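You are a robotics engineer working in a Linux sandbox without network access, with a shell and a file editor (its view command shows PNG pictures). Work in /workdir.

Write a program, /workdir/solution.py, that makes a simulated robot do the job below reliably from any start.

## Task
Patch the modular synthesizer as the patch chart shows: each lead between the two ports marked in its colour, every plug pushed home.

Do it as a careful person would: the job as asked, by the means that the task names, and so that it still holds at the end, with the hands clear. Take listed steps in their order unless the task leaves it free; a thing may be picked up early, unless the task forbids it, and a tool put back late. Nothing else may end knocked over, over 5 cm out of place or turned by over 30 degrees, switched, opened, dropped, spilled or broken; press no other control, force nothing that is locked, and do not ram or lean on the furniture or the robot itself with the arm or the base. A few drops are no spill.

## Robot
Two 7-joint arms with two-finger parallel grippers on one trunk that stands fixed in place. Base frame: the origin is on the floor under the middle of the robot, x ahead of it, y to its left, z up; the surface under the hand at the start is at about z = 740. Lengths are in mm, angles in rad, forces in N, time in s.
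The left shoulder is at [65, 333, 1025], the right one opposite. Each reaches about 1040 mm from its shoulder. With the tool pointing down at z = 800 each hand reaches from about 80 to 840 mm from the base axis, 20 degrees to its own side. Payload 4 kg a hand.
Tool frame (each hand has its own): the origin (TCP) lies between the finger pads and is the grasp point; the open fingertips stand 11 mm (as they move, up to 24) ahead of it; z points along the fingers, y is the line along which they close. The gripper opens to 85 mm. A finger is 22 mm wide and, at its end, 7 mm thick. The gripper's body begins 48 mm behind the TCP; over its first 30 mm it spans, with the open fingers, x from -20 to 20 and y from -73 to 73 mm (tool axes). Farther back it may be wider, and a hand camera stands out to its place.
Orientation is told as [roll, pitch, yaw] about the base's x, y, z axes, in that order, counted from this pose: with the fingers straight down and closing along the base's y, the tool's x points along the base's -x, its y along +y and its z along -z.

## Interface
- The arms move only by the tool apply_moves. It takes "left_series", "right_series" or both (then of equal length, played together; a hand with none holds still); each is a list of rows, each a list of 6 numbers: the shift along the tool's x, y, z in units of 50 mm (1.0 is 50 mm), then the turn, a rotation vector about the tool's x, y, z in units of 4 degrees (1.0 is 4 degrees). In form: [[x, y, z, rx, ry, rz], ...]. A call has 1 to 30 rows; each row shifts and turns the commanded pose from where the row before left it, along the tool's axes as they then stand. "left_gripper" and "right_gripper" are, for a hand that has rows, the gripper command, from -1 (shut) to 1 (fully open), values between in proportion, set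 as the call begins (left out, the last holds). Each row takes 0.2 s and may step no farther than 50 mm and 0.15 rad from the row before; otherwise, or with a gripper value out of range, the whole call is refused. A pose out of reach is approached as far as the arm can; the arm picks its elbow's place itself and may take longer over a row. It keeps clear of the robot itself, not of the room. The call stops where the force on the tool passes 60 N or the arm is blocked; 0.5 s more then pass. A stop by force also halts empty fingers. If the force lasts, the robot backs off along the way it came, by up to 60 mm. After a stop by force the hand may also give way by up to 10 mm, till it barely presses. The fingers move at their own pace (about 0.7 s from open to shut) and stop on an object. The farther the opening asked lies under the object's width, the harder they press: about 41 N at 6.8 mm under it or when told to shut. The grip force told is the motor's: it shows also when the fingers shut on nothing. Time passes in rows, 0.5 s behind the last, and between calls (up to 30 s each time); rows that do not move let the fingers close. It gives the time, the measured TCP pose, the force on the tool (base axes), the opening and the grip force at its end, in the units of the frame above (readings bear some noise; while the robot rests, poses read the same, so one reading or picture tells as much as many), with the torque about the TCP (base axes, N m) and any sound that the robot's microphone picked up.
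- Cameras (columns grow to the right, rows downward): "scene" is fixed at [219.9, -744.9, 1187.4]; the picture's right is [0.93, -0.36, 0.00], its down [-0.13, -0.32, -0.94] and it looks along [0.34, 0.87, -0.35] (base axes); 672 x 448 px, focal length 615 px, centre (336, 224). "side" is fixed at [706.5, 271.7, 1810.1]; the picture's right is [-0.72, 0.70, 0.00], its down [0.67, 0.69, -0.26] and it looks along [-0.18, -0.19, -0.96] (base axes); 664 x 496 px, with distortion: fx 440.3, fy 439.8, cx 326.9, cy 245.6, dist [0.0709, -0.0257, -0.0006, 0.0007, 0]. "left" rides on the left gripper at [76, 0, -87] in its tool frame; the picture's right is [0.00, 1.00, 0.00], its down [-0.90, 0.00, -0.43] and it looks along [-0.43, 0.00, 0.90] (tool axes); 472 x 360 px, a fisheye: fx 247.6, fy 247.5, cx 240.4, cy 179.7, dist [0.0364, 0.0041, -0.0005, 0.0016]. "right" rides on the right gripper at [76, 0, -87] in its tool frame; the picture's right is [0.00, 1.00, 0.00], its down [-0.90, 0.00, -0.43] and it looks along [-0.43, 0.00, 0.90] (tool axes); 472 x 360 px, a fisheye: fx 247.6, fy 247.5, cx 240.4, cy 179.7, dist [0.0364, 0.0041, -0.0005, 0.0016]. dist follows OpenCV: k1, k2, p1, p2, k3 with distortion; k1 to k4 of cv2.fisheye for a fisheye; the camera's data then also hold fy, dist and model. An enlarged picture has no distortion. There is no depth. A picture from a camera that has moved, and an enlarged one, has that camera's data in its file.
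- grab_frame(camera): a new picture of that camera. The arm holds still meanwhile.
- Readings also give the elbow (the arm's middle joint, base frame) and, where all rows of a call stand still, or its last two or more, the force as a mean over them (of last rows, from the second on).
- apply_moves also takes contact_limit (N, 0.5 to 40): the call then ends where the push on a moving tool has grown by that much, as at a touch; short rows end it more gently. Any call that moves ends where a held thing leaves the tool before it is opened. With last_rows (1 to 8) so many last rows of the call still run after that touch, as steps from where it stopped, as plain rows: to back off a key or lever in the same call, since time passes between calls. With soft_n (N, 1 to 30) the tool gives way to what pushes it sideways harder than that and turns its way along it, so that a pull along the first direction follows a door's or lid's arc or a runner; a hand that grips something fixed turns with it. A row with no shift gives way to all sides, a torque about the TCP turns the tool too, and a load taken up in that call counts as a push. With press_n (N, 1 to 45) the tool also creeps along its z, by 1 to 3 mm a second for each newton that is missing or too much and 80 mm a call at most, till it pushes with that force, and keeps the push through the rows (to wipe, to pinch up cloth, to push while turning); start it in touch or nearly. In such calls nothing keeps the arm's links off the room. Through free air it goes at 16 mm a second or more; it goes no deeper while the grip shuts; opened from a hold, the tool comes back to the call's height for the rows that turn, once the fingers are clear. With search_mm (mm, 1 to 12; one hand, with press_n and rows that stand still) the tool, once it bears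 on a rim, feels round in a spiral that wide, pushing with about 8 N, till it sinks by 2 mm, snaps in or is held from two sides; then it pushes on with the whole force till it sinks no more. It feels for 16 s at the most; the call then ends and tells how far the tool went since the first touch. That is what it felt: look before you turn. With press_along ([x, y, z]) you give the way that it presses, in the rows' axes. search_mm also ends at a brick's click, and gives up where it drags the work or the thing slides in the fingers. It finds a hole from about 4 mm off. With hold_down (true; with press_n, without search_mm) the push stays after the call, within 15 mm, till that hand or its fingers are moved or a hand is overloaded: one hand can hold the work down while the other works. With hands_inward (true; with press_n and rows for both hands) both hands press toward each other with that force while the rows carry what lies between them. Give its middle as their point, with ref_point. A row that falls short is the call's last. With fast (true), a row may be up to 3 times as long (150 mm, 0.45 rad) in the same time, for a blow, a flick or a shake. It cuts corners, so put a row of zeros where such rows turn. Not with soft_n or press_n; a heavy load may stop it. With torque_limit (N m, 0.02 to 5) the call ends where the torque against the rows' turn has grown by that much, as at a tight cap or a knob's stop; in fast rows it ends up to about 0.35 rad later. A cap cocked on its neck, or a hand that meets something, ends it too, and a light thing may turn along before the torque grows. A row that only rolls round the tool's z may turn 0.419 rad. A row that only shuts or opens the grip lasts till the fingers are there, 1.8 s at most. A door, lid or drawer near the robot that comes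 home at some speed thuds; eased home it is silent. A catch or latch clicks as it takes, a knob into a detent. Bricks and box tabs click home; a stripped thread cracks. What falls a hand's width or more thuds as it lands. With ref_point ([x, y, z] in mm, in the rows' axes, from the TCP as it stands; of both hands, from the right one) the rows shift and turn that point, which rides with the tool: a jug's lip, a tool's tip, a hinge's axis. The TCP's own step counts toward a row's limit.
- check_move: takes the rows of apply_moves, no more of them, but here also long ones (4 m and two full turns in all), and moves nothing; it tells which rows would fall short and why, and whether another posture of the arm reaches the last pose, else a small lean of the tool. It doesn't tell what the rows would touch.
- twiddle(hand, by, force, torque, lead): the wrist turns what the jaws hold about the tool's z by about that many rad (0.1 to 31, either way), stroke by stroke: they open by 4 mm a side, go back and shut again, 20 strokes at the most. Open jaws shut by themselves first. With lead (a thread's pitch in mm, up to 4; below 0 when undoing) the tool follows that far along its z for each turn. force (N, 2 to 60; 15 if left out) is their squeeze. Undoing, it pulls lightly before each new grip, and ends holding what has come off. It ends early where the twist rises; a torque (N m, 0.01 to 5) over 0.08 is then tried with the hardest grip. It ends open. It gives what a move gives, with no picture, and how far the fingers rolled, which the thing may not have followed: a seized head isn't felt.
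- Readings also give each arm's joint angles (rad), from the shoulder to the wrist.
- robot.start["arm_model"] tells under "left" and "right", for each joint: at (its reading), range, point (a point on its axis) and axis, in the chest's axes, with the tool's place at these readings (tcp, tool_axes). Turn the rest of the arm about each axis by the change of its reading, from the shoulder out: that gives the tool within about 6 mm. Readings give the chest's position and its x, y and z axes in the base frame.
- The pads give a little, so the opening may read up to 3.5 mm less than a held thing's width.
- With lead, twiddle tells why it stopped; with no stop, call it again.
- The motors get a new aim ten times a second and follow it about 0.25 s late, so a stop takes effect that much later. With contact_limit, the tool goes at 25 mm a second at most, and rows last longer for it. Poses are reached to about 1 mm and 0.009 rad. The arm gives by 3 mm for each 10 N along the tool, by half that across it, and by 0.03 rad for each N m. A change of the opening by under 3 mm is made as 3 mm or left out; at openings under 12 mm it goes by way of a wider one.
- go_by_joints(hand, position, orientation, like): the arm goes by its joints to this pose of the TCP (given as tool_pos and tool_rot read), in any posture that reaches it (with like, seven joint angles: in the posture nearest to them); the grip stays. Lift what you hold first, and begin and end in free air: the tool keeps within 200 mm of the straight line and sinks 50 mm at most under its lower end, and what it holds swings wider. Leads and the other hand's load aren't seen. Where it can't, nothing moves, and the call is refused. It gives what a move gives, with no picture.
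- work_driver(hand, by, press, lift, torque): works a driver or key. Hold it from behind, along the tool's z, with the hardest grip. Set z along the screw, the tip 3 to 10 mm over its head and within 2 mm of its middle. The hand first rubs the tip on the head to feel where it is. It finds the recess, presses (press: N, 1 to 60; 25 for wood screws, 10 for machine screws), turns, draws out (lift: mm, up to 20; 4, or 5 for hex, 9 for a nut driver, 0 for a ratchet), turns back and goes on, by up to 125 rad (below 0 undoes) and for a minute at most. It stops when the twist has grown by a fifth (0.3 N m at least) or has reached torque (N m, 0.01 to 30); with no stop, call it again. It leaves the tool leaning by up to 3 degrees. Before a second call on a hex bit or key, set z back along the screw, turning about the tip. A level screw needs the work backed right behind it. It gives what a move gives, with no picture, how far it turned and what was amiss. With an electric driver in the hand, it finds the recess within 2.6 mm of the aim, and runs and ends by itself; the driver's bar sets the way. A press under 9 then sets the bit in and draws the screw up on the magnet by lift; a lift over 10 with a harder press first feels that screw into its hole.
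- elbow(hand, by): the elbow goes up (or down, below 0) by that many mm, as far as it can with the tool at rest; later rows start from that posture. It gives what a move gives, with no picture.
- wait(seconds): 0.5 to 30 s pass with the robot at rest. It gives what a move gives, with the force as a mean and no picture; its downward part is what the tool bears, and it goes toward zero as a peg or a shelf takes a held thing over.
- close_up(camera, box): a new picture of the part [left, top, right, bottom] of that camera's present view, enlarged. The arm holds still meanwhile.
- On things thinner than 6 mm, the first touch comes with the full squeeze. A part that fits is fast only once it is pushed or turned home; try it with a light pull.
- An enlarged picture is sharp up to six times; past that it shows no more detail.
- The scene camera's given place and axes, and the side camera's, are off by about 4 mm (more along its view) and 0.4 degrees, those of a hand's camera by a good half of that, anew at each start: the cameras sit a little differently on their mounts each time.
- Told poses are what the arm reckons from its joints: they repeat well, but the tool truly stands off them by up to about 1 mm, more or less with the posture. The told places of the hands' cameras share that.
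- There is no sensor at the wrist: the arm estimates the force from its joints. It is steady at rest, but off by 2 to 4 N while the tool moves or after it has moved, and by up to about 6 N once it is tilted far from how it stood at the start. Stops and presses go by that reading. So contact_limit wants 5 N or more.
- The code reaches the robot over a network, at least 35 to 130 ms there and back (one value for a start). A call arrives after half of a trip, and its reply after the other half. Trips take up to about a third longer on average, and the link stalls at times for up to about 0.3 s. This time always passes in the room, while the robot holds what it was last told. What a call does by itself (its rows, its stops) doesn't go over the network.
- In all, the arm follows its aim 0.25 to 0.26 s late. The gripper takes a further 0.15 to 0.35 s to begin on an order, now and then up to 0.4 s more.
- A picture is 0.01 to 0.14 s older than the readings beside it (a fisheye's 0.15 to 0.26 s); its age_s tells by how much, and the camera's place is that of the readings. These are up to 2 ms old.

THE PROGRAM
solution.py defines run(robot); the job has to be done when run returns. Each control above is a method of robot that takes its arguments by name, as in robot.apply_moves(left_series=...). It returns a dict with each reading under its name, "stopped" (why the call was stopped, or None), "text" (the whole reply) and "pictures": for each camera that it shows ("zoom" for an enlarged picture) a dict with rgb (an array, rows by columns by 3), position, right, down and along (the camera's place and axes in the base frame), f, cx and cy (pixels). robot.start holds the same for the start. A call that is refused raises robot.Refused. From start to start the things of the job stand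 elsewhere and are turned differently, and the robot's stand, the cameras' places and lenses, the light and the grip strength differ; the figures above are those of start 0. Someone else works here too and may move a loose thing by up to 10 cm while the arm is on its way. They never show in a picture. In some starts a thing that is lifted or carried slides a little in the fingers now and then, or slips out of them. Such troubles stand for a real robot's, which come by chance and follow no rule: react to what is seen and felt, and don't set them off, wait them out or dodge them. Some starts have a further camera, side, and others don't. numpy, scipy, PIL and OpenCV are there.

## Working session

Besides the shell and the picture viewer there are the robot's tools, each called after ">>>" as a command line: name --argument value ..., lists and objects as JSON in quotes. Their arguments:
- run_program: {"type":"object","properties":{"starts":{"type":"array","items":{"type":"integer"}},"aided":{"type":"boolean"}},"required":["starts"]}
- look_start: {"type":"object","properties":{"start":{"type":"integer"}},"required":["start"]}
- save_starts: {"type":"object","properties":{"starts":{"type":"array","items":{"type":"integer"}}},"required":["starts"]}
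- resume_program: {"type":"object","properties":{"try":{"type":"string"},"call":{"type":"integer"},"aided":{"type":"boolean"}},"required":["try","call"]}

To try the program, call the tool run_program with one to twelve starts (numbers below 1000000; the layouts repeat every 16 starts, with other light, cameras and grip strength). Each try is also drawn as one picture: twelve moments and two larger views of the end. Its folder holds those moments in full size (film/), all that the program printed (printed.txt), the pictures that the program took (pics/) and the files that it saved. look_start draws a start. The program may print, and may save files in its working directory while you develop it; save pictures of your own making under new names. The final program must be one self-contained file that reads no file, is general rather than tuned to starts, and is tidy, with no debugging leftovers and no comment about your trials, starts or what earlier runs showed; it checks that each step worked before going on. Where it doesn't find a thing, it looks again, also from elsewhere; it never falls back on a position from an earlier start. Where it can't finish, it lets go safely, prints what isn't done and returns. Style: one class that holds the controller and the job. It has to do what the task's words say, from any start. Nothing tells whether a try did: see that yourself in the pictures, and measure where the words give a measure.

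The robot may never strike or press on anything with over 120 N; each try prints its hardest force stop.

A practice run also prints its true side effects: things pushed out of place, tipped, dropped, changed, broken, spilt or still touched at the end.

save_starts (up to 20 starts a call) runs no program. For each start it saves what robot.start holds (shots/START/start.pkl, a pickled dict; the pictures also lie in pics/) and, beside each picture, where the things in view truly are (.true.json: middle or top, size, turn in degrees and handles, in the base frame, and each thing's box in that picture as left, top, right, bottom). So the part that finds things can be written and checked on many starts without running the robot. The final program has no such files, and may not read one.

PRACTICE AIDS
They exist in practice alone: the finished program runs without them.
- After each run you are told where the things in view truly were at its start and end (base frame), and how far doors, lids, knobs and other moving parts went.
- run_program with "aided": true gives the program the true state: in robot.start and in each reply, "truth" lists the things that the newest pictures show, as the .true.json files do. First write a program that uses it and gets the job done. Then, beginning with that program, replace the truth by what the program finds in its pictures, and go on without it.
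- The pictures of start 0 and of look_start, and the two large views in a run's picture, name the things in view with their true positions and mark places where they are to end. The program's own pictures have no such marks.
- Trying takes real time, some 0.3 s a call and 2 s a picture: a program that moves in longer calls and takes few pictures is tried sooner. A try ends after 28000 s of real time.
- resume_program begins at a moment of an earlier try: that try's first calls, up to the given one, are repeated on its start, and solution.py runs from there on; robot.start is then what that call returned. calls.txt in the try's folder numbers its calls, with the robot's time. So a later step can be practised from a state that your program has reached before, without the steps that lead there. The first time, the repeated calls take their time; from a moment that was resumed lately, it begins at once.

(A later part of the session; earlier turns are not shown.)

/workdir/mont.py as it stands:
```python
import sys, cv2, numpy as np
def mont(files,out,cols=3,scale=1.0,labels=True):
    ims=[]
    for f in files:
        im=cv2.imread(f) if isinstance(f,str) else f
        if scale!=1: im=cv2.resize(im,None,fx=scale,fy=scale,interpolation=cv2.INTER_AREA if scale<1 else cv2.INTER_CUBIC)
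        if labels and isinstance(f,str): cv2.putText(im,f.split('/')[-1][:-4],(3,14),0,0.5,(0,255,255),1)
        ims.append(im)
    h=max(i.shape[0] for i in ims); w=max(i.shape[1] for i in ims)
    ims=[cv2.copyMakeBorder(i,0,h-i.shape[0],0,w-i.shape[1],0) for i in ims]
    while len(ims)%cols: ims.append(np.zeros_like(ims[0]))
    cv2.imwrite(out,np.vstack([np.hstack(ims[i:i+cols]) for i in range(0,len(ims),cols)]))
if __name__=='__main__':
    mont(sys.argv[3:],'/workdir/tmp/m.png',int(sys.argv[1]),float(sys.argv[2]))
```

```bash
cd /workdir && sed -n 420,900p main.py; cat dev.py; cat mk.sh
```

```text
        fit = least_squares(misfit, np.zeros(6), loss="soft_l1", f_scale=0.3)
        return moved(fit.x), np.hypot(*fit.fun[:-2].reshape(-1, 2).T)

    def fit_jacks(self, picture, panel):
        """The panel's pose from the rings of its empty jacks, or None."""
        scale, marks = 0.4, np.array(list(JACKS.values()))
        radius = np.hypot(*np.mgrid[-20:21, -20:21]) * scale
        for reach in (15, 6, 5):
            view = np.log(rectify(picture, plane_grid(*panel, CASE, scale)).mean(2) + 12)
            rings = 0
            for ring in (2, 3, 4.2, 5.4):
                band = np.exp(-(radius - ring) ** 2 / 0.72)
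                kernel = band * (radius - np.average(radius, weights=band))
                rings = rings + cv2.filter2D(view, -1, kernel / abs(kernel).sum()) ** 2
            seen_at = []
            for u, v, _ in marks:
                corner = np.round(np.array([u - CASE[0], CASE[3] - v]) / scale).astype(int) - reach
                x, y = corner + peak(rings[corner[1]:, corner[0]:][:2 * reach + 1, :2 * reach + 1])[1]
                seen_at.append([CASE[0] + x * scale, CASE[3] - y * scale, 0])
            panel, errors = self.fit_panel(picture, panel, marks, seen_at)
        return panel if np.sum(errors < 0.6) >= 15 else None

    @staticmethod
    def ink(picture, panel, margin):
        """The panel's print as seen from above, free of shadows and of coloured cables."""
        extent = np.array(CASE) + MAP_SCALE * margin * np.array([-1, 1, -1, 1])
        _, saturation, value = balanced_hsv(rectify(picture, plane_grid(*panel, extent, MAP_SCALE)))
        darkness = np.clip(1 - value / surround(value, 5 / MAP_SCALE), 0, 0.5) * (saturation < 0.42) * (value > 8)
        return cv2.GaussianBlur(darkness, (0, 0), 1.0)

    def match_panel(self, picture, panel, reach):
        """The panel's pose from its labels, as far as they show between the cables, or None."""
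        labels = [jack + [0, -10, 0] for jack in JACKS.values()] + [[u, 51, 0] for u in KNOBS[:, 0]]
        wide, high = 34, 14
        for margin in (int(reach / MAP_SCALE), 7):
            view = self.ink(picture, panel, margin)
            marks, scores = [], []
            for u, v, _ in labels:
                x, y = round((u - CASE[0]) / MAP_SCALE), round((CASE[3] - v) / MAP_SCALE)
                window = view[y - high:y + high + 1 + 2 * margin, x - wide:x + wide + 1 + 2 * margin]
                patch = self.panel_map[y - high:y + high + 1, x - wide:x + wide + 1]
                scores.append(cv2.matchTemplate(window + 0.01 * self.random.random(window.shape, np.float32),
                                                patch, cv2.TM_CCOEFF_NORMED))
                marks.append([u, v, 0.0])
            votes = sum(cv2.dilate(np.maximum(s, 0) ** 3, np.ones((5, 5))) for s in scores)
            low = np.maximum(np.round(peak(votes)[1]).astype(int) - 7, 0)
            peaks = [peak(s[low[1]:low[1] + 15, low[0]:low[0] + 15]) for s in scores]
            good = np.array([score > 0.6 for score, _ in peaks])
            if good.sum() < 5:
                return None
            shifts = np.array([[*((low + place - margin) * MAP_SCALE * [1, -1]), 0] for _, place in peaks])
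            panel, errors = self.fit_panel(picture, panel, np.array(marks)[good], (marks + shifts)[good])
        return panel if np.sum(errors < 0.6) >= max(5, 0.6 * len(errors)) else None

    def chart_diagrams(self, picture):
        """Every framed drawing of the panel in a picture: its corners and a straightened view."""
        value = picture["rgb"].astype(np.float32).max(2)
        dark = value < 0.6 * surround(cv2.GaussianBlur(value, (0, 0), 1), 21)
        outlines, family = cv2.findContours(dark.astype(np.uint8), cv2.RETR_CCOMP, cv2.CHAIN_APPROX_SIMPLE)
        holes = {}
        for outline, links in zip(outlines, family[0] if outlines else []):
            if links[3] >= 0 and cv2.contourArea(outline) > 300:
                holes.setdefault(links[3], []).append(outline)
        size = plane_grid(np.zeros(3), np.eye(3), CASE, 0.5).shape[1::-1]
        field = (self.corners(FIELD)[[1, 3, 2, 0], :2] - [CASE[0], CASE[3]]) * [2, -2]
        for parts in holes.values():
            hull = cv2.convexHull(np.vstack(parts))
            quad = cv2.approxPolyDP(hull, 0.03 * cv2.arcLength(hull, True), True)[:, 0].astype(np.float32)
            if len(quad) == 4 and cv2.contourArea(quad) > 4000:
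                quad = quad[np.argsort(np.arctan2(*(quad - quad.mean(0)).T[::-1]))]
                mapping = cv2.getPerspectiveTransform(quad, field.astype(np.float32))
                yield quad, cv2.warpPerspective(picture["rgb"], mapping, size)

    @staticmethod
    def chart_marks(view):
        """The pair of jacks that a straightened diagram marks in each colour, or None if it is unclear."""
        hue, saturation, value = balanced_hsv(view)
        grid = plane_grid(np.zeros(3), np.eye(3), CASE, 0.5)
        marks = {}
        for jack, place in JACKS.items():
            radius = np.linalg.norm(grid - place, axis=2)
            dot, paper = (radius > 2.5) & (radius < 4.2), (radius > 8) & (radius < 16)
            if np.median(saturation[dot]) > 0.35:
                tint = np.degrees(np.angle(np.exp(1j * np.radians(hue[dot])).mean()))
                colour = min(HUES, key=lambda name: abs((tint - HUES[name][0] + 180) % 360 - 180))
                marks.setdefault(colour, []).append(jack)
            elif np.median(value[dot]) < 0.45 * np.median(value[paper]):
                marks.setdefault("black", []).append(jack)
        return marks if marks and all(len(pair) == 2 for pair in marks.values()) else None

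    # ----------------------------------------------------------------- plugs

    @staticmethod
    def colour_map(picture, colour, near):
        """How much each pixel looks like a lead of this colour that is about at the point near."""
        if "hsv" not in picture:
            picture["hsv"] = balanced_hsv(picture["rgb"])
        hue, saturation, value = picture["hsv"]
        pixels_per_mm = picture["f"] / np.linalg.norm(near - picture["position"])
        if colour == "black":
            value = value / surround(value, 24 * pixels_per_mm)
            likeness = np.clip((0.82 - value) / 0.3, 0, 1) * np.clip((0.2 - saturation * value) / 0.08, 0, 1)
        else:
            off = ((hue - HUES[colour][0] + 180) % 360 - 180) / HUES[colour][1]
            tint = saturation * np.exp(-off ** 4)
            purest = cv2.dilate(cv2.blur(tint, (2, 2)), np.ones((int(10 * pixels_per_mm) | 1,) * 2))
            likeness = np.clip((tint / np.maximum(purest, 0.45) - 0.3) / 0.45, 0, 1)
        return cv2.GaussianBlur(likeness.astype(np.float32), (0, 0), 0.6 * pixels_per_mm)

    @staticmethod
    def plug_scores(views, places, axes):
        """How well plugs at these poses fit the views (picture, colour map): 1 at best."""
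        probes = [(t, s * o, 0, w) for s in (-1, 1) for t in (-10, -6, -2, 2, 6, 10) for o, w in ((3.5, 1), (5.6, -1))]
        probes += [(t, s * o, rim, w) for s in (-1, 1) for t, o, rim, w in (
            (11, 2.8, 3.3, 1.5), (13.3, 3.0, 3.3, -1.5), (-16, 2.2, 0, 0.7), (-17, 4.8, 0, -0.7),
            (-22, 0.8, 0, 0.7), (-22, 3.8, 0, -0.7), (-29, 0, 0, 0.7), (33, 0, 0, -0.7))]
        along, across, rim, weight = np.array(probes).T
        total = 0
        for picture, likeness in views:
            sight = unit(places - picture["position"])
            sideways = unit(np.cross(axes, sight))
            edge = np.cross(sideways, axes) * -np.sign((sight * axes).sum(1))[:, None]
            points = (places[:, None] + along[:, None] * axes[:, None] + across[:, None] * sideways[:, None]
                      + rim[:, None] * edge[:, None])
            total = total + sample(likeness, project(picture, points)) @ weight
        return total / len(views) / weight[weight > 0].sum()

    def refine_plug(self, views, place, axis, free):
        """The best-fitting plug pose near this one; free masks the base axes along which it may change."""
        for spread in (2.0, 1.3, 0.9, 0.6, 0.4, 0.25, 0.15, 0.1):
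            places = place + spread * self.random.normal(size=(250, 3)) * free
            axes = unit(axis + spread * 0.06 * self.random.normal(size=(250, 3)) * free)
            best = np.argsort(-self.plug_scores(views, places, axes))[:8]
            place, axis = places[best].mean(0), unit(axes[best].mean(0))
        return self.plug_scores(views, place[None], axis[None])[0], place, axis

    def best_plugs(self, views, places, axes, free, count):
        """Up to count distinct plugs, from every pairing of these places and axes, the best first."""
        places = places[np.all([sample(m, project(p, places)) > 0.55 for p, m in views], axis=0)]
        places = places[self.random.permutation(len(places))[:6000]]
        if not len(places):
            return []
        scores = np.array([self.plug_scores(views, places, np.tile(axis, (len(places), 1))) for axis in axes])
        found = []
        for _ in range(count + 3):
            k, i = np.unravel_index(scores.argmax(), scores.shape)
            if scores[k, i] < 0.25:
                break
            found.append(self.refine_plug(views, places[i], axes[k], free))
            scores[:, np.linalg.norm(places - places[i], axis=1) < 12] = 0
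        plugs = []
        for plug in sorted(found, key=lambda f: -f[0]):
            if all(np.linalg.norm(plug[1] - other[1]) > 14 for other in plugs):
                plugs.append(plug)
        return plugs[:count]

    @staticmethod
    def cable_score(picture, likeness, place, axis, steps):
        """How clearly a thin cable runs on over the table from a lying plug: 1 at best."""
        ends, bearings, totals = (place - 25 * axis)[None], np.arctan2([-axis[1]], [-axis[0]]), np.zeros(1)
        for _ in range(steps):
            bearings = (bearings[:, None] + np.radians([-20, -8, 0, 8, 20])).ravel()
            ahead = np.column_stack([np.cos(bearings), np.sin(bearings), 0 * bearings])
            ends = np.repeat(ends, 5, axis=0) + 5 * ahead
            on, *beside = (sample(likeness, project(picture, ends + s * np.cross(ahead, UP))) for s in (0, -5, 5))
            totals = np.repeat(totals, 5) + on - np.maximum(*beside)
            keep = np.argsort(-totals)[:80]
            ends, bearings, totals = ends[keep], bearings[keep], totals[keep]
        return totals[0] / steps

    def lying_plugs(self, picture, colour, middle, reach):
        """The plugs of this colour that lie on the table within reach of the point middle, the clearest first."""
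        middle = np.r_[middle[:2], self.table_height() + BARREL_RADIUS]
        places = plane_grid(middle, np.eye(3), (-reach, reach, -reach, reach), 2.0).reshape(-1, 3)
        sights = places - picture["position"]
        u, v, _ = self.in_panel(places + sights * PANEL_HEIGHT / sights[:, 2:]).T
        beside_case = (abs(u) > CASE[1] + 4) | (v < CASE[2] - 4) | (v > CASE[3] + 4)
        above_fingers = sights @ picture["down"] < 0.15 * sights @ picture["along"]
        view = picture, self.colour_map(picture, colour, middle)
        plugs = self.best_plugs([view], places[beside_case & above_fingers],
                                [heading(a) for a in range(0, 360, 10)], np.array([1, 1, 0]), 4)
        steps = 20 if picture.get("model") == "fisheye" else 7
        return [plug for plug in plugs if plug[0] > 0.54 and self.cable_score(*view, *plug[1:], steps) > 0.3][:2]

    # ---------------------------------------------------------------- survey

    def unfold(self):
        """Bring both arms into their working posture and find how their cameras sit."""
        down = pointing(180, 90)
        self.move_together({"left": ([450, 300, 1080], down), "right": ([450, -150, 1080], down)})
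        for hand in ("right", "left"):
            for x, y in ((380, 150), (350, 110), (410, 200)):
                self.swing(hand, [x, SIDE[hand] * y, 980], pointing(-80 * SIDE[hand], 45))
                if self.calibrate(hand):
                    break

    def find_panel(self):
        """Measure the panel and keep a map of its print."""
        self.move("right", [400, -260, 1050], pointing(80, 72))
        for x, y in ((480, 210), (480, 40), (540, 320), (420, 130)):
            self.move("left", [x, y, 1000], pointing(-35, 50))
            rough = self.spot_panel(self.look("left"))
            if rough:
                self.move("left", rough[0] + [-105, 65, 195], pointing(-30, 56))
                rough = self.spot_panel(self.look("left"))
            if rough:
                picture = self.zoom("left", self.on_panel(self.corners(CASE), rough))
                self.panel = self.fit_jacks(picture, rough)
                if self.panel:
                    self.panel_map = self.ink(picture, self.panel, 0)
                    return
        raise RuntimeError("the synthesizer was not found")

    def read_chart(self):
        """The pair of jacks for each colour, as two looks at the chart agree on it."""
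        readings = []
        for x, y, azimuth in ((-40, 130, -28), (-20, 100, -24), (-60, 160, -40), (-30, 40, -10), (-30, -20, 10)):
            self.move("left", self.panel[0] + [x, y, 220], pointing(azimuth, 28))
            for quad, _ in self.chart_diagrams(self.look("left")):
                for _, view in self.chart_diagrams(self.look("left", quad)):
                    marks = self.chart_marks(view)
                    if marks and marks in readings:
                        return marks
                    readings.append(marks)
        raise RuntimeError("the chart could not be read")

    def look_for(self, colours):
        """Look down on the table from one place after another till these leads are sighted."""
        x, y, _ = self.panel[0]
        lookouts = [("left", x - 20, y + 255, -90), ("right", x - 20, y - 265, 90), ("left", 400, 130, -90),
                    ("right", 400, -120, 90), ("left", x + 80, y + 240, 90), ("right", x + 60, y - 280, -90),
                    ("left", 420, y + 240, 90), ("right", 400, 0, -90)]
        for hand, x, y, azimuth in lookouts:
            self.park(OTHER[hand])
            place = np.array([x, y, 1020.0])
            self.swing(hand, place, self.within_reach(hand, place, pointing(azimuth, 90)))
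            picture = self.look(hand)
            for colour in [colour for colour in colours if colour not in self.sighted]:
                for _, place, _ in self.lying_plugs(picture, colour, self.pose(hand)[0], 290):
                    plugs = self.lying_plugs(self.zoom(hand, around(place, [80, 80, 0])), colour, place, 60)
                    if plugs and plugs[0][0] > 0.62:
                        self.sighted[colour] = plugs
                        break
            if all(colour in self.sighted for colour in colours):
                return

    # -------------------------------------------------------------- planning

    def at_jack(self, jack, azimuth, back=0.0, up=0.0):
< truncated lines 251-349 >
...2]
            rows = [[*(axes.T @ UP * -1.5 / 50), 0, 0, 0]] * 12
            self.call("apply_moves", **{hand + "_series": rows}, contact_limit=6)
            if self.pose(hand)[0][2] > before - 1:
                break
        lean = math.hypot(*axes[:2, 2])
        self.move(hand, self.pose(hand)[0] + max(0.5, 2.2 - 12 * lean) * UP, axes)
        if not 7.5 < self.grip(hand, 0) < 10.5:
            self.grip(hand, 21)
            raise RuntimeError(f"the {colour} plug was missed on the table")
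        self.hold[hand] = "across"
        self.move(hand, *self.way_out[hand].pop(), step=12)
        self.way_out[hand].clear()
        high = np.r_[tool[:2], HANDOVER[2] + 280]
        self.move(hand, high, self.within_reach(hand, high, from_above(axis)), step=30)
        self.move(hand, [HANDOVER[0] + 20, np.clip(high[1], -150, 300), high[2]], from_above(axis), step=35)
        return hand

    def presenting(self, hand):
        """The pose in which a hand lets the other plug of its lead dangle at the handover place."""
        side = SIDE[hand]
        if self.hold[hand] == "across":
            return HANDOVER + [0, 85 * side, 300], pointing(-90 * side, 90)
        return HANDOVER + [0, 58 * side, 210], pointing(-90 * side, SLOPE)

    def dangling_plug(self, hand, colour):
        """Look at the dangling plug from two sides; gives its place, its axis and the views."""
        side = SIDE[hand]
        level = pointing(-90 * side, SLOPE)
        for distance, reach in ((90, 45), (140, 90)):
            views = []
            for aside in (-0.5, 0.5):
                self.move(hand, HANDOVER + [aside * distance, side * (distance + 13), 5], level, opening=40)
                picture = self.zoom(hand, around(HANDOVER, [reach, reach * 0.4, reach]))
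                views.append((picture, self.colour_map(picture, colour, HANDOVER)))
            span = np.arange(-reach, reach, 2.5)
            places = HANDOVER + np.stack(np.meshgrid(span, span, span), -1).reshape(-1, 3)
            axes = [-UP] + [unit(0.17 * heading(azimuth) - UP) for azimuth in range(0, 360, 90)]
            plugs = self.best_plugs(views, places, axes, np.ones(3), 1)
            if plugs and plugs[0][0] > 0.55 and plugs[0][2][2] < -0.9:
                return *plugs[0][1:], views
        raise RuntimeError(f"no {colour} plug was seen dangling")

    def take_dangling(self, hand, colour):
        """Take the plug that dangles from the other hand, so that it stands tip down in the fingers."""
        side, holder = SIDE[hand], OTHER[hand]
        level = pointing(-90 * side, SLOPE)
        if np.linalg.norm(self.pose(holder)[0] - self.presenting(holder)[0]) > 10:
            self.swing(holder, *self.presenting(holder))
        if np.linalg.norm(self.pose(hand)[0] - HANDOVER) > 200:
            self.swing(hand, HANDOVER + [0, 170 * side, 70], level)
        place, axis, views = self.dangling_plug(hand, colour)

        def grasp(back):
            axes = cv2.Rodrigues(np.cross(axis, UP))[0] @ level
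            return place - axes @ (PLUG_IN_TOOL + [0, 0, back]), axes

        self.move(hand, *grasp(40), step=30)
        picture = self.zoom(hand, around(place, [25, 15, 35]))
        views.append((picture, self.colour_map(picture, colour, place)))
        score, place, axis = self.refine_plug(views, place, axis, np.ones(3))
        if score < 0.55:
            raise RuntimeError(f"the {colour} plug does not hang still")
        self.way_out[hand] = [grasp(60)]
        self.move(hand, *grasp(0), step=12)
        if not 7.5 < self.grip(hand, 0) < 10.5:
            self.grip(hand, 40)
            raise RuntimeError(f"the dangling {colour} plug was missed")
        self.way_out[hand].clear()
        self.hold[hand] = "upright"

    def let_dangle(self, hand):
        """Lower this hand's plug under the other hand and let it go, to take it anew."""
        side, holder = SIDE[hand], OTHER[hand]
        place, axes = self.presenting(holder)
        self.move_together({holder: (place - 70 * UP, axes),
                            hand: (HANDOVER + [0, 125 * side, 150], pointing(-90 * side, 50))}, step=30)
        self.move_together({holder: (place, axes),
                            hand: (HANDOVER + [0, 28 * side, 16], pointing(-90 * side, 28))}, step=30)
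        self.grip(hand, 40)
        self.move(hand, HANDOVER + [0, 105 * side, 25], pointing(-90 * side, SLOPE), step=25)
        self.call("wait", seconds=1.5)

    # -------------------------------------------------------------- plugging

    def register(self, hand, jack):
        """Measure the panel anew with this hand's camera, which also shows whether it has been moved."""
        near = np.array([place for place in JACKS.values() if abs(place[0] - JACKS[jack][0]) < 150])
        picture = self.zoom(hand, self.on_panel(np.vstack([near + [-22, -18, 0], near + [22, 25, 0]])))
        panel = self.match_panel(picture, self.panel, 14)
        if not panel:
            rough = self.spot_panel(self.look(hand))
            panel = rough and self.match_panel(self.zoom(hand, self.on_panel(self.corners(FIELD), rough)), rough, 14)
        if not panel:
            return None
        shift = np.linalg.norm(self.on_panel(JACKS[jack], panel) - self.on_panel(JACKS[jack]))
        self.panel = panel
        return shift

    def line_up(self, hand, jack, colour):
        """Bring a hand before its jack, with the other one beside it if it holds the other plug; gives the side."""
        side, other = SIDE[hand], OTHER[hand]
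        leading = bool(self.hold[other])
        for higher in (0, 0, 35, 70, 0):
            azimuth = self.best_approach(self.approaches(hand, jack, leading), jack, self.seated)[1]
            targets = {hand: self.at_jack(jack, azimuth, 70, 75 + higher)}
            if leading:
                bearing = self.panel_yaw() + azimuth
                targets[other] = targets[hand][0] + 165 * heading(bearing - 72 * side), pointing(bearing + 35 * side, SLOPE)
            self.move_together(targets, step=30)
            shift = self.register(hand, jack)
            if shift is not None and shift < 12:
                return azimuth
        raise RuntimeError(f"the panel could not be made out for the {colour} plug")

    def press(self, hand, jack, azimuth, force):
        """Feel the plug into the jack and push it; gives how far it stays short of home, 0 if it snapped in."""
        home, axes = self.at_jack(jack, azimuth)
        reply = self.call("apply_moves", **{hand + "_series": [[0.0] * 6] * 5}, press_n=force, search_mm=5,
                          press_along=(axes.T @ -UP).tolist())
        return 0.0 if "snap" in reply["text"] else max(0.1, self.pose(hand)[0][2] - home[2])

    def set_square(self, hand, pin, axes):
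        """Put the held plug's pin at a place, leant a little against the way that the wrist gives under a push."""
        axes = turn(np.cross(UP, axes[:, 2]), 1.5) @ axes
        self.move(hand, pin - axes @ PIN_IN_TOOL, axes, step=15)

    def seat(self, hand, jack, azimuth):
        """Push the held plug home; if it binds, set it square again, and then also take a new grip on it."""
        place, axes = self.at_jack(jack, azimuth, 0, PIN + 8)
        self.set_square(hand, place + axes @ PIN_IN_TOOL, axes)
        for force, regrip in ((30, False), (38, True), (40, None)):
            short = self.press(hand, jack, azimuth, force)


# ---- dev harness
import pickle, time as _time, traceback
np.set_printoptions(suppress=True, linewidth=200, precision=1)
ONLY = None
SAVE = True
class Logged:
    def __init__(s, robot): s.r = robot; s.start = robot.start; s.Refused = robot.Refused; s.n = 0; s.log = open('log.txt', 'w'); s.truth = None; s.last = robot.start
    def __getattr__(s, name):
        def f(**k):
            s.n += 1
            o = getattr(s.r, name)(**k)
            if o.get('truth'): s.truth = o['truth']
            if name in ('grab_frame', 'close_up'):
                s.log.write(f"{s.n} {name} {k}\n")
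            else:
                s.last = o
                t = f"{s.n} t{o['time_s']:.0f} {name[:5]}"
                for h in SIDE:
                    if h + '_series' in k or k.get('hand') == h:
                        q = np.array(o[h + '_joint angles']); r = np.array(s.start['arm_model'][h]['range']); m = np.minimum(q - r[:, 0], r[:, 1] - q)
                        t += f" |{h[0]} n{len(k.get(h + '_series', []))} {np.round(o[h + '_tool_pos'], 1)} w{o[h + '_width']} F{np.round(o[h + '_wrist_force'])} q{np.round(q, 1)} el{np.round(o[h + '_elbow'])}" + (f" MARGIN j{m.argmin() + 1} {m.min():.2f}" if m.min() < 0.15 else '')
                ex = [l for l in o['text'].split('\n') if l and not l.startswith(('left', 'right', 'chest', 'time_s'))]
                s.log.write(t + ' ' + ' / '.join(ex) + '\n')
            s.log.flush()
            return o
        return f
def note(P, *a):
    t = ' '.join(str(x) for x in a); P.robot.log.write('## ' + t + '\n'); P.robot.log.flush()
def tplugs(P, colour):
    return [(np.array(t['centre']), t.get('tilt')) for t in P.robot.truth or [] if t['name'] == colour + ' plug']
def near(P, colour, place):
    T = tplugs(P, colour)
    if not T: return 'no truth'
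    c, tilt = min(T, key=lambda t: np.linalg.norm(t[0] - place)); return f'err {place - c} tilt {tilt}'
class Dev(Patcher):
    def look(s, hand, pixels=None, margin=10):
        p = super().look(hand, pixels, margin)
        if SAVE: pickle.dump({'pic': {**p, 'rgb': cv2.imencode('.png', p['rgb'])[1]}, 'pose': s.pose(hand), 'panel': s.panel, 'truth': s.robot.truth, 'hand': hand}, open(f'p{s.robot.n:04d}.pkl', 'wb'))
        return p
    def calibrate(s, hand):
        r = super().calibrate(hand); note(s, 'calib', hand, r, s.camera_shift[hand]); return r
    def find_panel(s):
        super().find_panel(); note(s, 'panel', s.panel[0], round(s.panel_yaw(), 1), np.degrees(s.panel[1][:2, 2]))
        if SAVE: np.save('map.npy', s.panel_map)
    def plan_order(s, chart):
        r = super().plan_order(chart); note(s, 'order', r, chart); return [c for c in r if not ONLY or c in ONLY]
    def lying_plugs(s, picture, colour, middle, reach):
        r = super().lying_plugs(picture, colour, middle, reach)
        if r: note(s, 'lying', colour, reach, *[f'{a:.2f} {b} {near(s, colour, b + 1.5 * c)};' for a, b, c in r])
        return r
    def dangling_plug(s, hand, colour):
        r = super().dangling_plug(hand, colour); note(s, 'dangling', r[0], 'lean', np.degrees(r[1][:2]), round(s.plug_scores(r[2], r[0][None], r[1][None])[0], 2), near(s, colour, r[0] + 1.5 * r[1])); return r
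    def register(s, hand, jack):
        r = super().register(hand, jack); note(s, 'register', hand, jack, r and round(r, 1), s.on_panel(JACKS[jack]), np.degrees(s.panel[1][:2, 2])); return r
    def line_up(s, hand, jack, colour):
        r = super().line_up(hand, jack, colour); p, a = s.pose(hand); note(s, 'azimuth', r, 'held', near(s, colour, p + a @ PLUG_IN_TOOL - 1.5 * UP)); return r
    def press(s, hand, jack, azimuth, search):
        r = super().press(hand, jack, azimuth, search); note(s, 'press', search, round(r, 1), 'off', s.pose(hand)[0] - s.at_jack(jack, azimuth)[0], 'rot', np.degrees(Rotation.from_matrix(s.pose(hand)[1] @ s.at_jack(jack, azimuth)[1].T).as_rotvec())); return r
    def next_step(s, colour, pair):
        note(s, 'STEP', colour, s.hold)
        try: super().next_step(colour, pair)
        except RuntimeError as e: note(s, 'TROUBLE', e); raise
def run(robot):
    P = Dev(Logged(robot)); t = _time.time()
    try: P.work()
    except Exception: traceback.print_exc(file=P.robot.log); traceback.print_exc()
    print('seated', len(P.seated), 'sim', P.state['time_s'], 'real', round(_time.time() - t))
#!/bin/bash
# usage: mk.sh [python list for ONLY]
cd /workdir; cat main.py dev.py > solution.py
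[ -n "$1" ] && sed -i "s/^ONLY = None/ONLY = $1/" solution.py
python3 -m py_compile solution.py
```

```bash
cd /workdir && sed -n 664,772p main.py
```

```text
            if all(colour in self.sighted for colour in colours):
                return

    # -------------------------------------------------------------- planning

    def at_jack(self, jack, azimuth, back=0.0, up=0.0):
        """The tool's pose with its plug home in a jack, or this far behind and above that."""
        bearing = self.panel_yaw() + azimuth
        axes = pointing(bearing, SLOPE)
        return self.on_panel(JACKS[jack]) + (SEATED + up) * UP - back * heading(bearing) - axes @ PLUG_IN_TOOL, axes

    @staticmethod
    @functools.lru_cache(maxsize=None)
    def crowding(jack, azimuth, other):
        """How much a hand that comes to a jack from this side meets the plug in another one, or the knobs."""
        axes, heights = pointing(90 + azimuth, SLOPE), np.arange(10.0, 130.0, 10.0)
        points, weights = (KNOBS, 1.0) if other is None else (JACKS[other] + heights[:, None] * UP, (30 / (heights + 10)) ** 2)
        way = [JACKS[jack] + (SEATED + up) * UP - back * heading(90 + azimuth) for back, up in ((0, 0), (0, 22), (30, 40), (70, 75))]
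        gaps = np.min([gripper_gap((points - plug) @ axes + PLUG_IN_TOOL) for plug in way], axis=0)
        return float(np.sum(weights * np.maximum(0, 14 - gaps) ** 2))

    def approaches(self, hand, jack, leading):
        """The sides from which a hand may come to a jack, each with how awkward it is for the arm."""
        costs = {}
        for inward in range(-15, 41, 5) if leading else range(-40, 101, 5):
            azimuth = -SIDE[hand] * inward
            wrist = self.wrist_offset(hand, *self.at_jack(jack, azimuth))
            outward = SIDE[hand] * (wrist + self.shoulder(hand) - self.panel[0])[1]
            costs[azimuth] = (0.02 * (inward - 10) ** 2 + 3 * max(0, WRIST_NEAR + 10 - np.linalg.norm(wrist)) ** 2
                              + max(0, np.linalg.norm(wrist) - WRIST_FAR) ** 2
                              + (max(0, outward - 300) ** 2 if hand == "left" else 0))
        return costs

    def best_approach(self, costs, jack, taken):
        """The least cost of coming to a jack past the plugs in the taken ones, and the side for it."""
        return min((cost + sum(self.crowding(jack, azimuth, other) for other in [None, *taken]), azimuth)
                   for azimuth, cost in costs.items())

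    def plan_order(self, chart):
        """The order of the leads in which the seated plugs are least in the way of the later ones."""
        sides = {jack: self.approaches(hand, jack, hand == "left")
                 for pair in chart.values() for hand, jack in zip(SIDE, pair)}

        @functools.lru_cache(maxsize=None)
        def rest(done):
            taken, plans = [jack for colour in done for jack in chart[colour]], []
            for colour in sorted(set(chart) - done):
                first, second = chart[colour]
                cost, order = rest(done | {colour})
                plans.append((cost + self.best_approach(sides[first], first, taken)[0]
                              + self.best_approach(sides[second], second, taken + [first])[0], [colour] + order))
            return min(plans, default=(0.0, []))

        return rest(frozenset())[1]

    # ---------------------------------------------------------- taking a lead

    def grasp_pose(self, hand, place, axis):
        axes = self.within_reach(hand, place + 21.5 * UP, from_above(axis))
        return place - 21.5 * axes[:, 2], axes

    def grasp_cost(self, hand, picture, place, axis):
        """How awkward a lying plug is to take: cables under the fingers, the case nearby, a long reach."""
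        across = np.cross(axis, UP)
        probes = np.array([place + t * axis + s * o * across for t in range(-12, 13, 2) for o in range(8, 20, 2) for s in (-1, 1)])
        clutter = np.max([sample(self.colour_map(picture, colour, place), project(picture, probes))
                          for colour in [*HUES, "black"]], axis=0).mean()
        tool, axes = self.grasp_pose(hand, place, axis)
        case = plane_grid(*self.panel, CASE, 10.0).reshape(-1, 3)
        gap = gripper_gap((np.vstack([case, self.on_panel(KNOBS)]) - tool) @ axes).min()
        return 10 * clutter + max(0, 20 - gap) / 10 + 25 * (1 + axes[2, 2]) + tool[0] / 1000

    def hover_over_plug(self, colour):
        """Bring a hand over the handier plug of a lying lead and measure that plug."""
        if colour not in self.sighted:
            self.look_for([colour])
        if colour not in self.sighted:
            raise RuntimeError(f"the {colour} lead was not found on the table")
        _, place, axis = min(self.sighted.pop(colour), key=lambda plug: plug[1][0])
        hand = "left" if self.in_panel(place)[0] < 0 else "right"
        self.park(OTHER[hand])
        high = np.r_[place[:2], 1030.0]
        self.swing(hand, high, self.within_reach(hand, high, from_above(axis)))
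        for attempt in range(4):
            tool, axes = self.grasp_pose(hand, place + 100 * UP, axis)
            self.way_out[hand] = [(np.r_[tool[:2], 1030.0], self.within_reach(hand, high, from_above(axis)))]
            self.move(hand, tool, axes, opening=21)
            picture = self.zoom(hand, around(place, [70, 70, 0]))
            plugs = self.lying_plugs(picture, colour, place, 60 if attempt == 0 else 20)
            if not plugs:
                raise RuntimeError(f"the {colour} lead is no longer where it was")
            costs = [self.grasp_cost(hand, picture, *plug[1:]) + 0.3 * self.misses * self.random.random() for plug in plugs]
            (_, place, axis), before = plugs[int(np.argmin(costs))], (place, axis)
            if np.linalg.norm(place - before[0]) < 15 and axis @ before[1] > 0.95:
                break
        return hand, place, axis

    def pick_up(self, colour):
        """Take a lying lead by one plug and lift it till the other plug dangles."""
        hand, place, axis = self.hover_over_plug(colour)
        tool, axes = self.grasp_pose(hand, place, axis)
        self.move(hand, tool + 9 * UP, axes, step=25)
        self.way_out[hand].append((tool + 50 * UP, axes))
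        for _ in range(4):
            before = self.pose(hand)[0][2]
            rows = [[*(axes.T @ UP * -1.5 / 50), 0, 0, 0]] * 12
            self.call("apply_moves", **{hand + "_series": rows}, contact_limit=6)
            if self.pose(hand)[0][2] > before - 1:
                break
```

```bash
cd /workdir && sed -n 888,1010p main.py; wc main.py; ls runs; cat view.py; cat tmp/off.py
```

```text
        return 0.0 if "snap" in reply["text"] else max(0.1, self.pose(hand)[0][2] - home[2])

    def set_square(self, hand, pin, axes):
        """Put the held plug's pin at a place, leant a little against the way that the wrist gives under a push."""
        axes = turn(np.cross(UP, axes[:, 2]), 1.5) @ axes
        self.move(hand, pin - axes @ PIN_IN_TOOL, axes, step=15)

    def seat(self, hand, jack, azimuth):
        """Push the held plug home; if it binds, set it square again, and then also take a new grip on it."""
        place, axes = self.at_jack(jack, azimuth, 0, PIN + 8)
        self.set_square(hand, place + axes @ PIN_IN_TOOL, axes)
        for force, regrip in ((30, False), (38, True), (40, None)):
            short = self.press(hand, jack, azimuth, force)
            if not 0 < short < PIN - 3 or regrip is None:
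                return short < 1.5
            if regrip:
                self.grip(hand, 16)
            place, now = self.pose(hand)
            self.set_square(hand, place + now @ PIN_IN_TOOL, axes)
            if regrip and self.grip(hand, 0) > 7.5:
                self.hold[hand] = "upright"

    @staticmethod
    def gathered(hand):
        """The pose of a hand between the handover place and the panel."""
        return HANDOVER + [50, 75 * SIDE[hand], 90], pointing(-55 * SIDE[hand], SLOPE)

    def plug_in(self, hand, jack, colour):
        """Push the plug that a hand holds upright home in a jack, let go and take the hand away."""
        leading = bool(self.hold[OTHER[hand]])
        if leading and self.pose(hand)[1][:, 2] @ heading(-90 * SIDE[hand]) > 0.7:
            self.move_together({each: self.gathered(each) for each in SIDE}, step=30)
        azimuth = self.line_up(hand, jack, colour)
        self.way_out[hand] = [self.at_jack(jack, azimuth, 70, 75), self.at_jack(jack, azimuth, 25, 30)]
        if not self.seat(hand, jack, azimuth):
            self.way_out[hand].append(self.at_jack(jack, azimuth, 0, PIN + 10))
            raise RuntimeError(f"the {colour} plug did not go home")
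        self.grip(hand, 20)
        self.seated[jack] = colour
        if not leading:
            self.way_out[hand].insert(0, self.gathered(hand))
        self.park(hand)

    # ------------------------------------------------------------------- job

    def next_step(self, colour, pair):
        """Do what the state of this lead calls for."""
        holding = [hand for hand in SIDE if self.hold[hand]]
        unready = [hand for hand in holding if self.hold[hand] != "upright"]
        jacks = [jack for jack in pair if jack not in self.seated]
        if len(holding) == len(jacks) and not unready:
            self.plug_in(holding[0], jacks[0], colour)
        elif len(holding) == 2:
            self.let_dangle(unready[0])
        elif holding:
            self.take_dangling(OTHER[holding[0]], colour)
        else:
            self.pick_up(colour)

    def patch(self, colour, pair):
        """Put one lead between its two jacks; tells whether that worked."""
        self.misses = 0
        while not all(jack in self.seated for jack in pair):
            try:
                for hand in SIDE:
                    self.back_out(hand)
                self.next_step(colour, pair)
            except RuntimeError as trouble:
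                print(f"{colour} lead: {trouble}")
                self.misses += 1
                if self.misses > 3:
                    return False
        return True

    def work(self):
        self.unfold()
        self.find_panel()
        chart = self.read_chart()
        self.look_for(list(chart))
        for colour in self.plan_order(chart):
            if not self.patch(colour, chart[colour]):
                break


def run(robot):
    Patcher(robot).work()
  973  6171 52162 main.py
002_start15
003_start0
004_start0
005_start0
006_start0
007_start0
008_start0
009_start0
010_start0
011_start0
012_start0
013_start0
014_start0
015_start16
015_start17
015_start18
015_start19
015_start20
015_start21
015_start22
015_start23
016_start32
016_start33
016_start34
016_start35
017_start36
017_start37
017_start38
017_start39
017_start40
017_start41
017_start42
017_start43
017_start44
017_start45
017_start46
017_start47
018_start0
018_start9
019_start9
020_start9
021_start9
022_start0
022_start11
022_start6
022_start9
import sys,pickle,cv2,numpy as np,glob
from mont import mont
def load(run,n):
    o=pickle.load(open(f'/workdir/runs/{run}/p{int(n):04d}.pkl','rb')); o['pic']['rgb']=cv2.imdecode(o['pic']['rgb'],1); return o
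if __name__=='__main__':
    ims=[]
    for a in sys.argv[3:]:
        run,ns=a.split(':')
        for n in ns.split(','):
            im=load(run,n)['pic']['rgb'][:,:,::-1].copy(); cv2.putText(im,f'{run[-7:]} {n}',(3,14),0,0.5,(0,255,255),1); ims.append(im)
    mont(ims,'/workdir/tmp/m.png',int(sys.argv[1]),float(sys.argv[2]))
import sys,pickle,time,math; sys.path.insert(0,'/workdir')
import numpy as np, cv2
np.set_printoptions(suppress=True,linewidth=200)
from main import *
from mont import mont
class Fake:
    def __init__(s): s.start=pickle.load(open('/workdir/shots/0/start.pkl','rb')); s.Refused=ValueError
def L(i,n): return pickle.load(open(f'/workdir/data/{i}/{n}.pkl','rb'))
```

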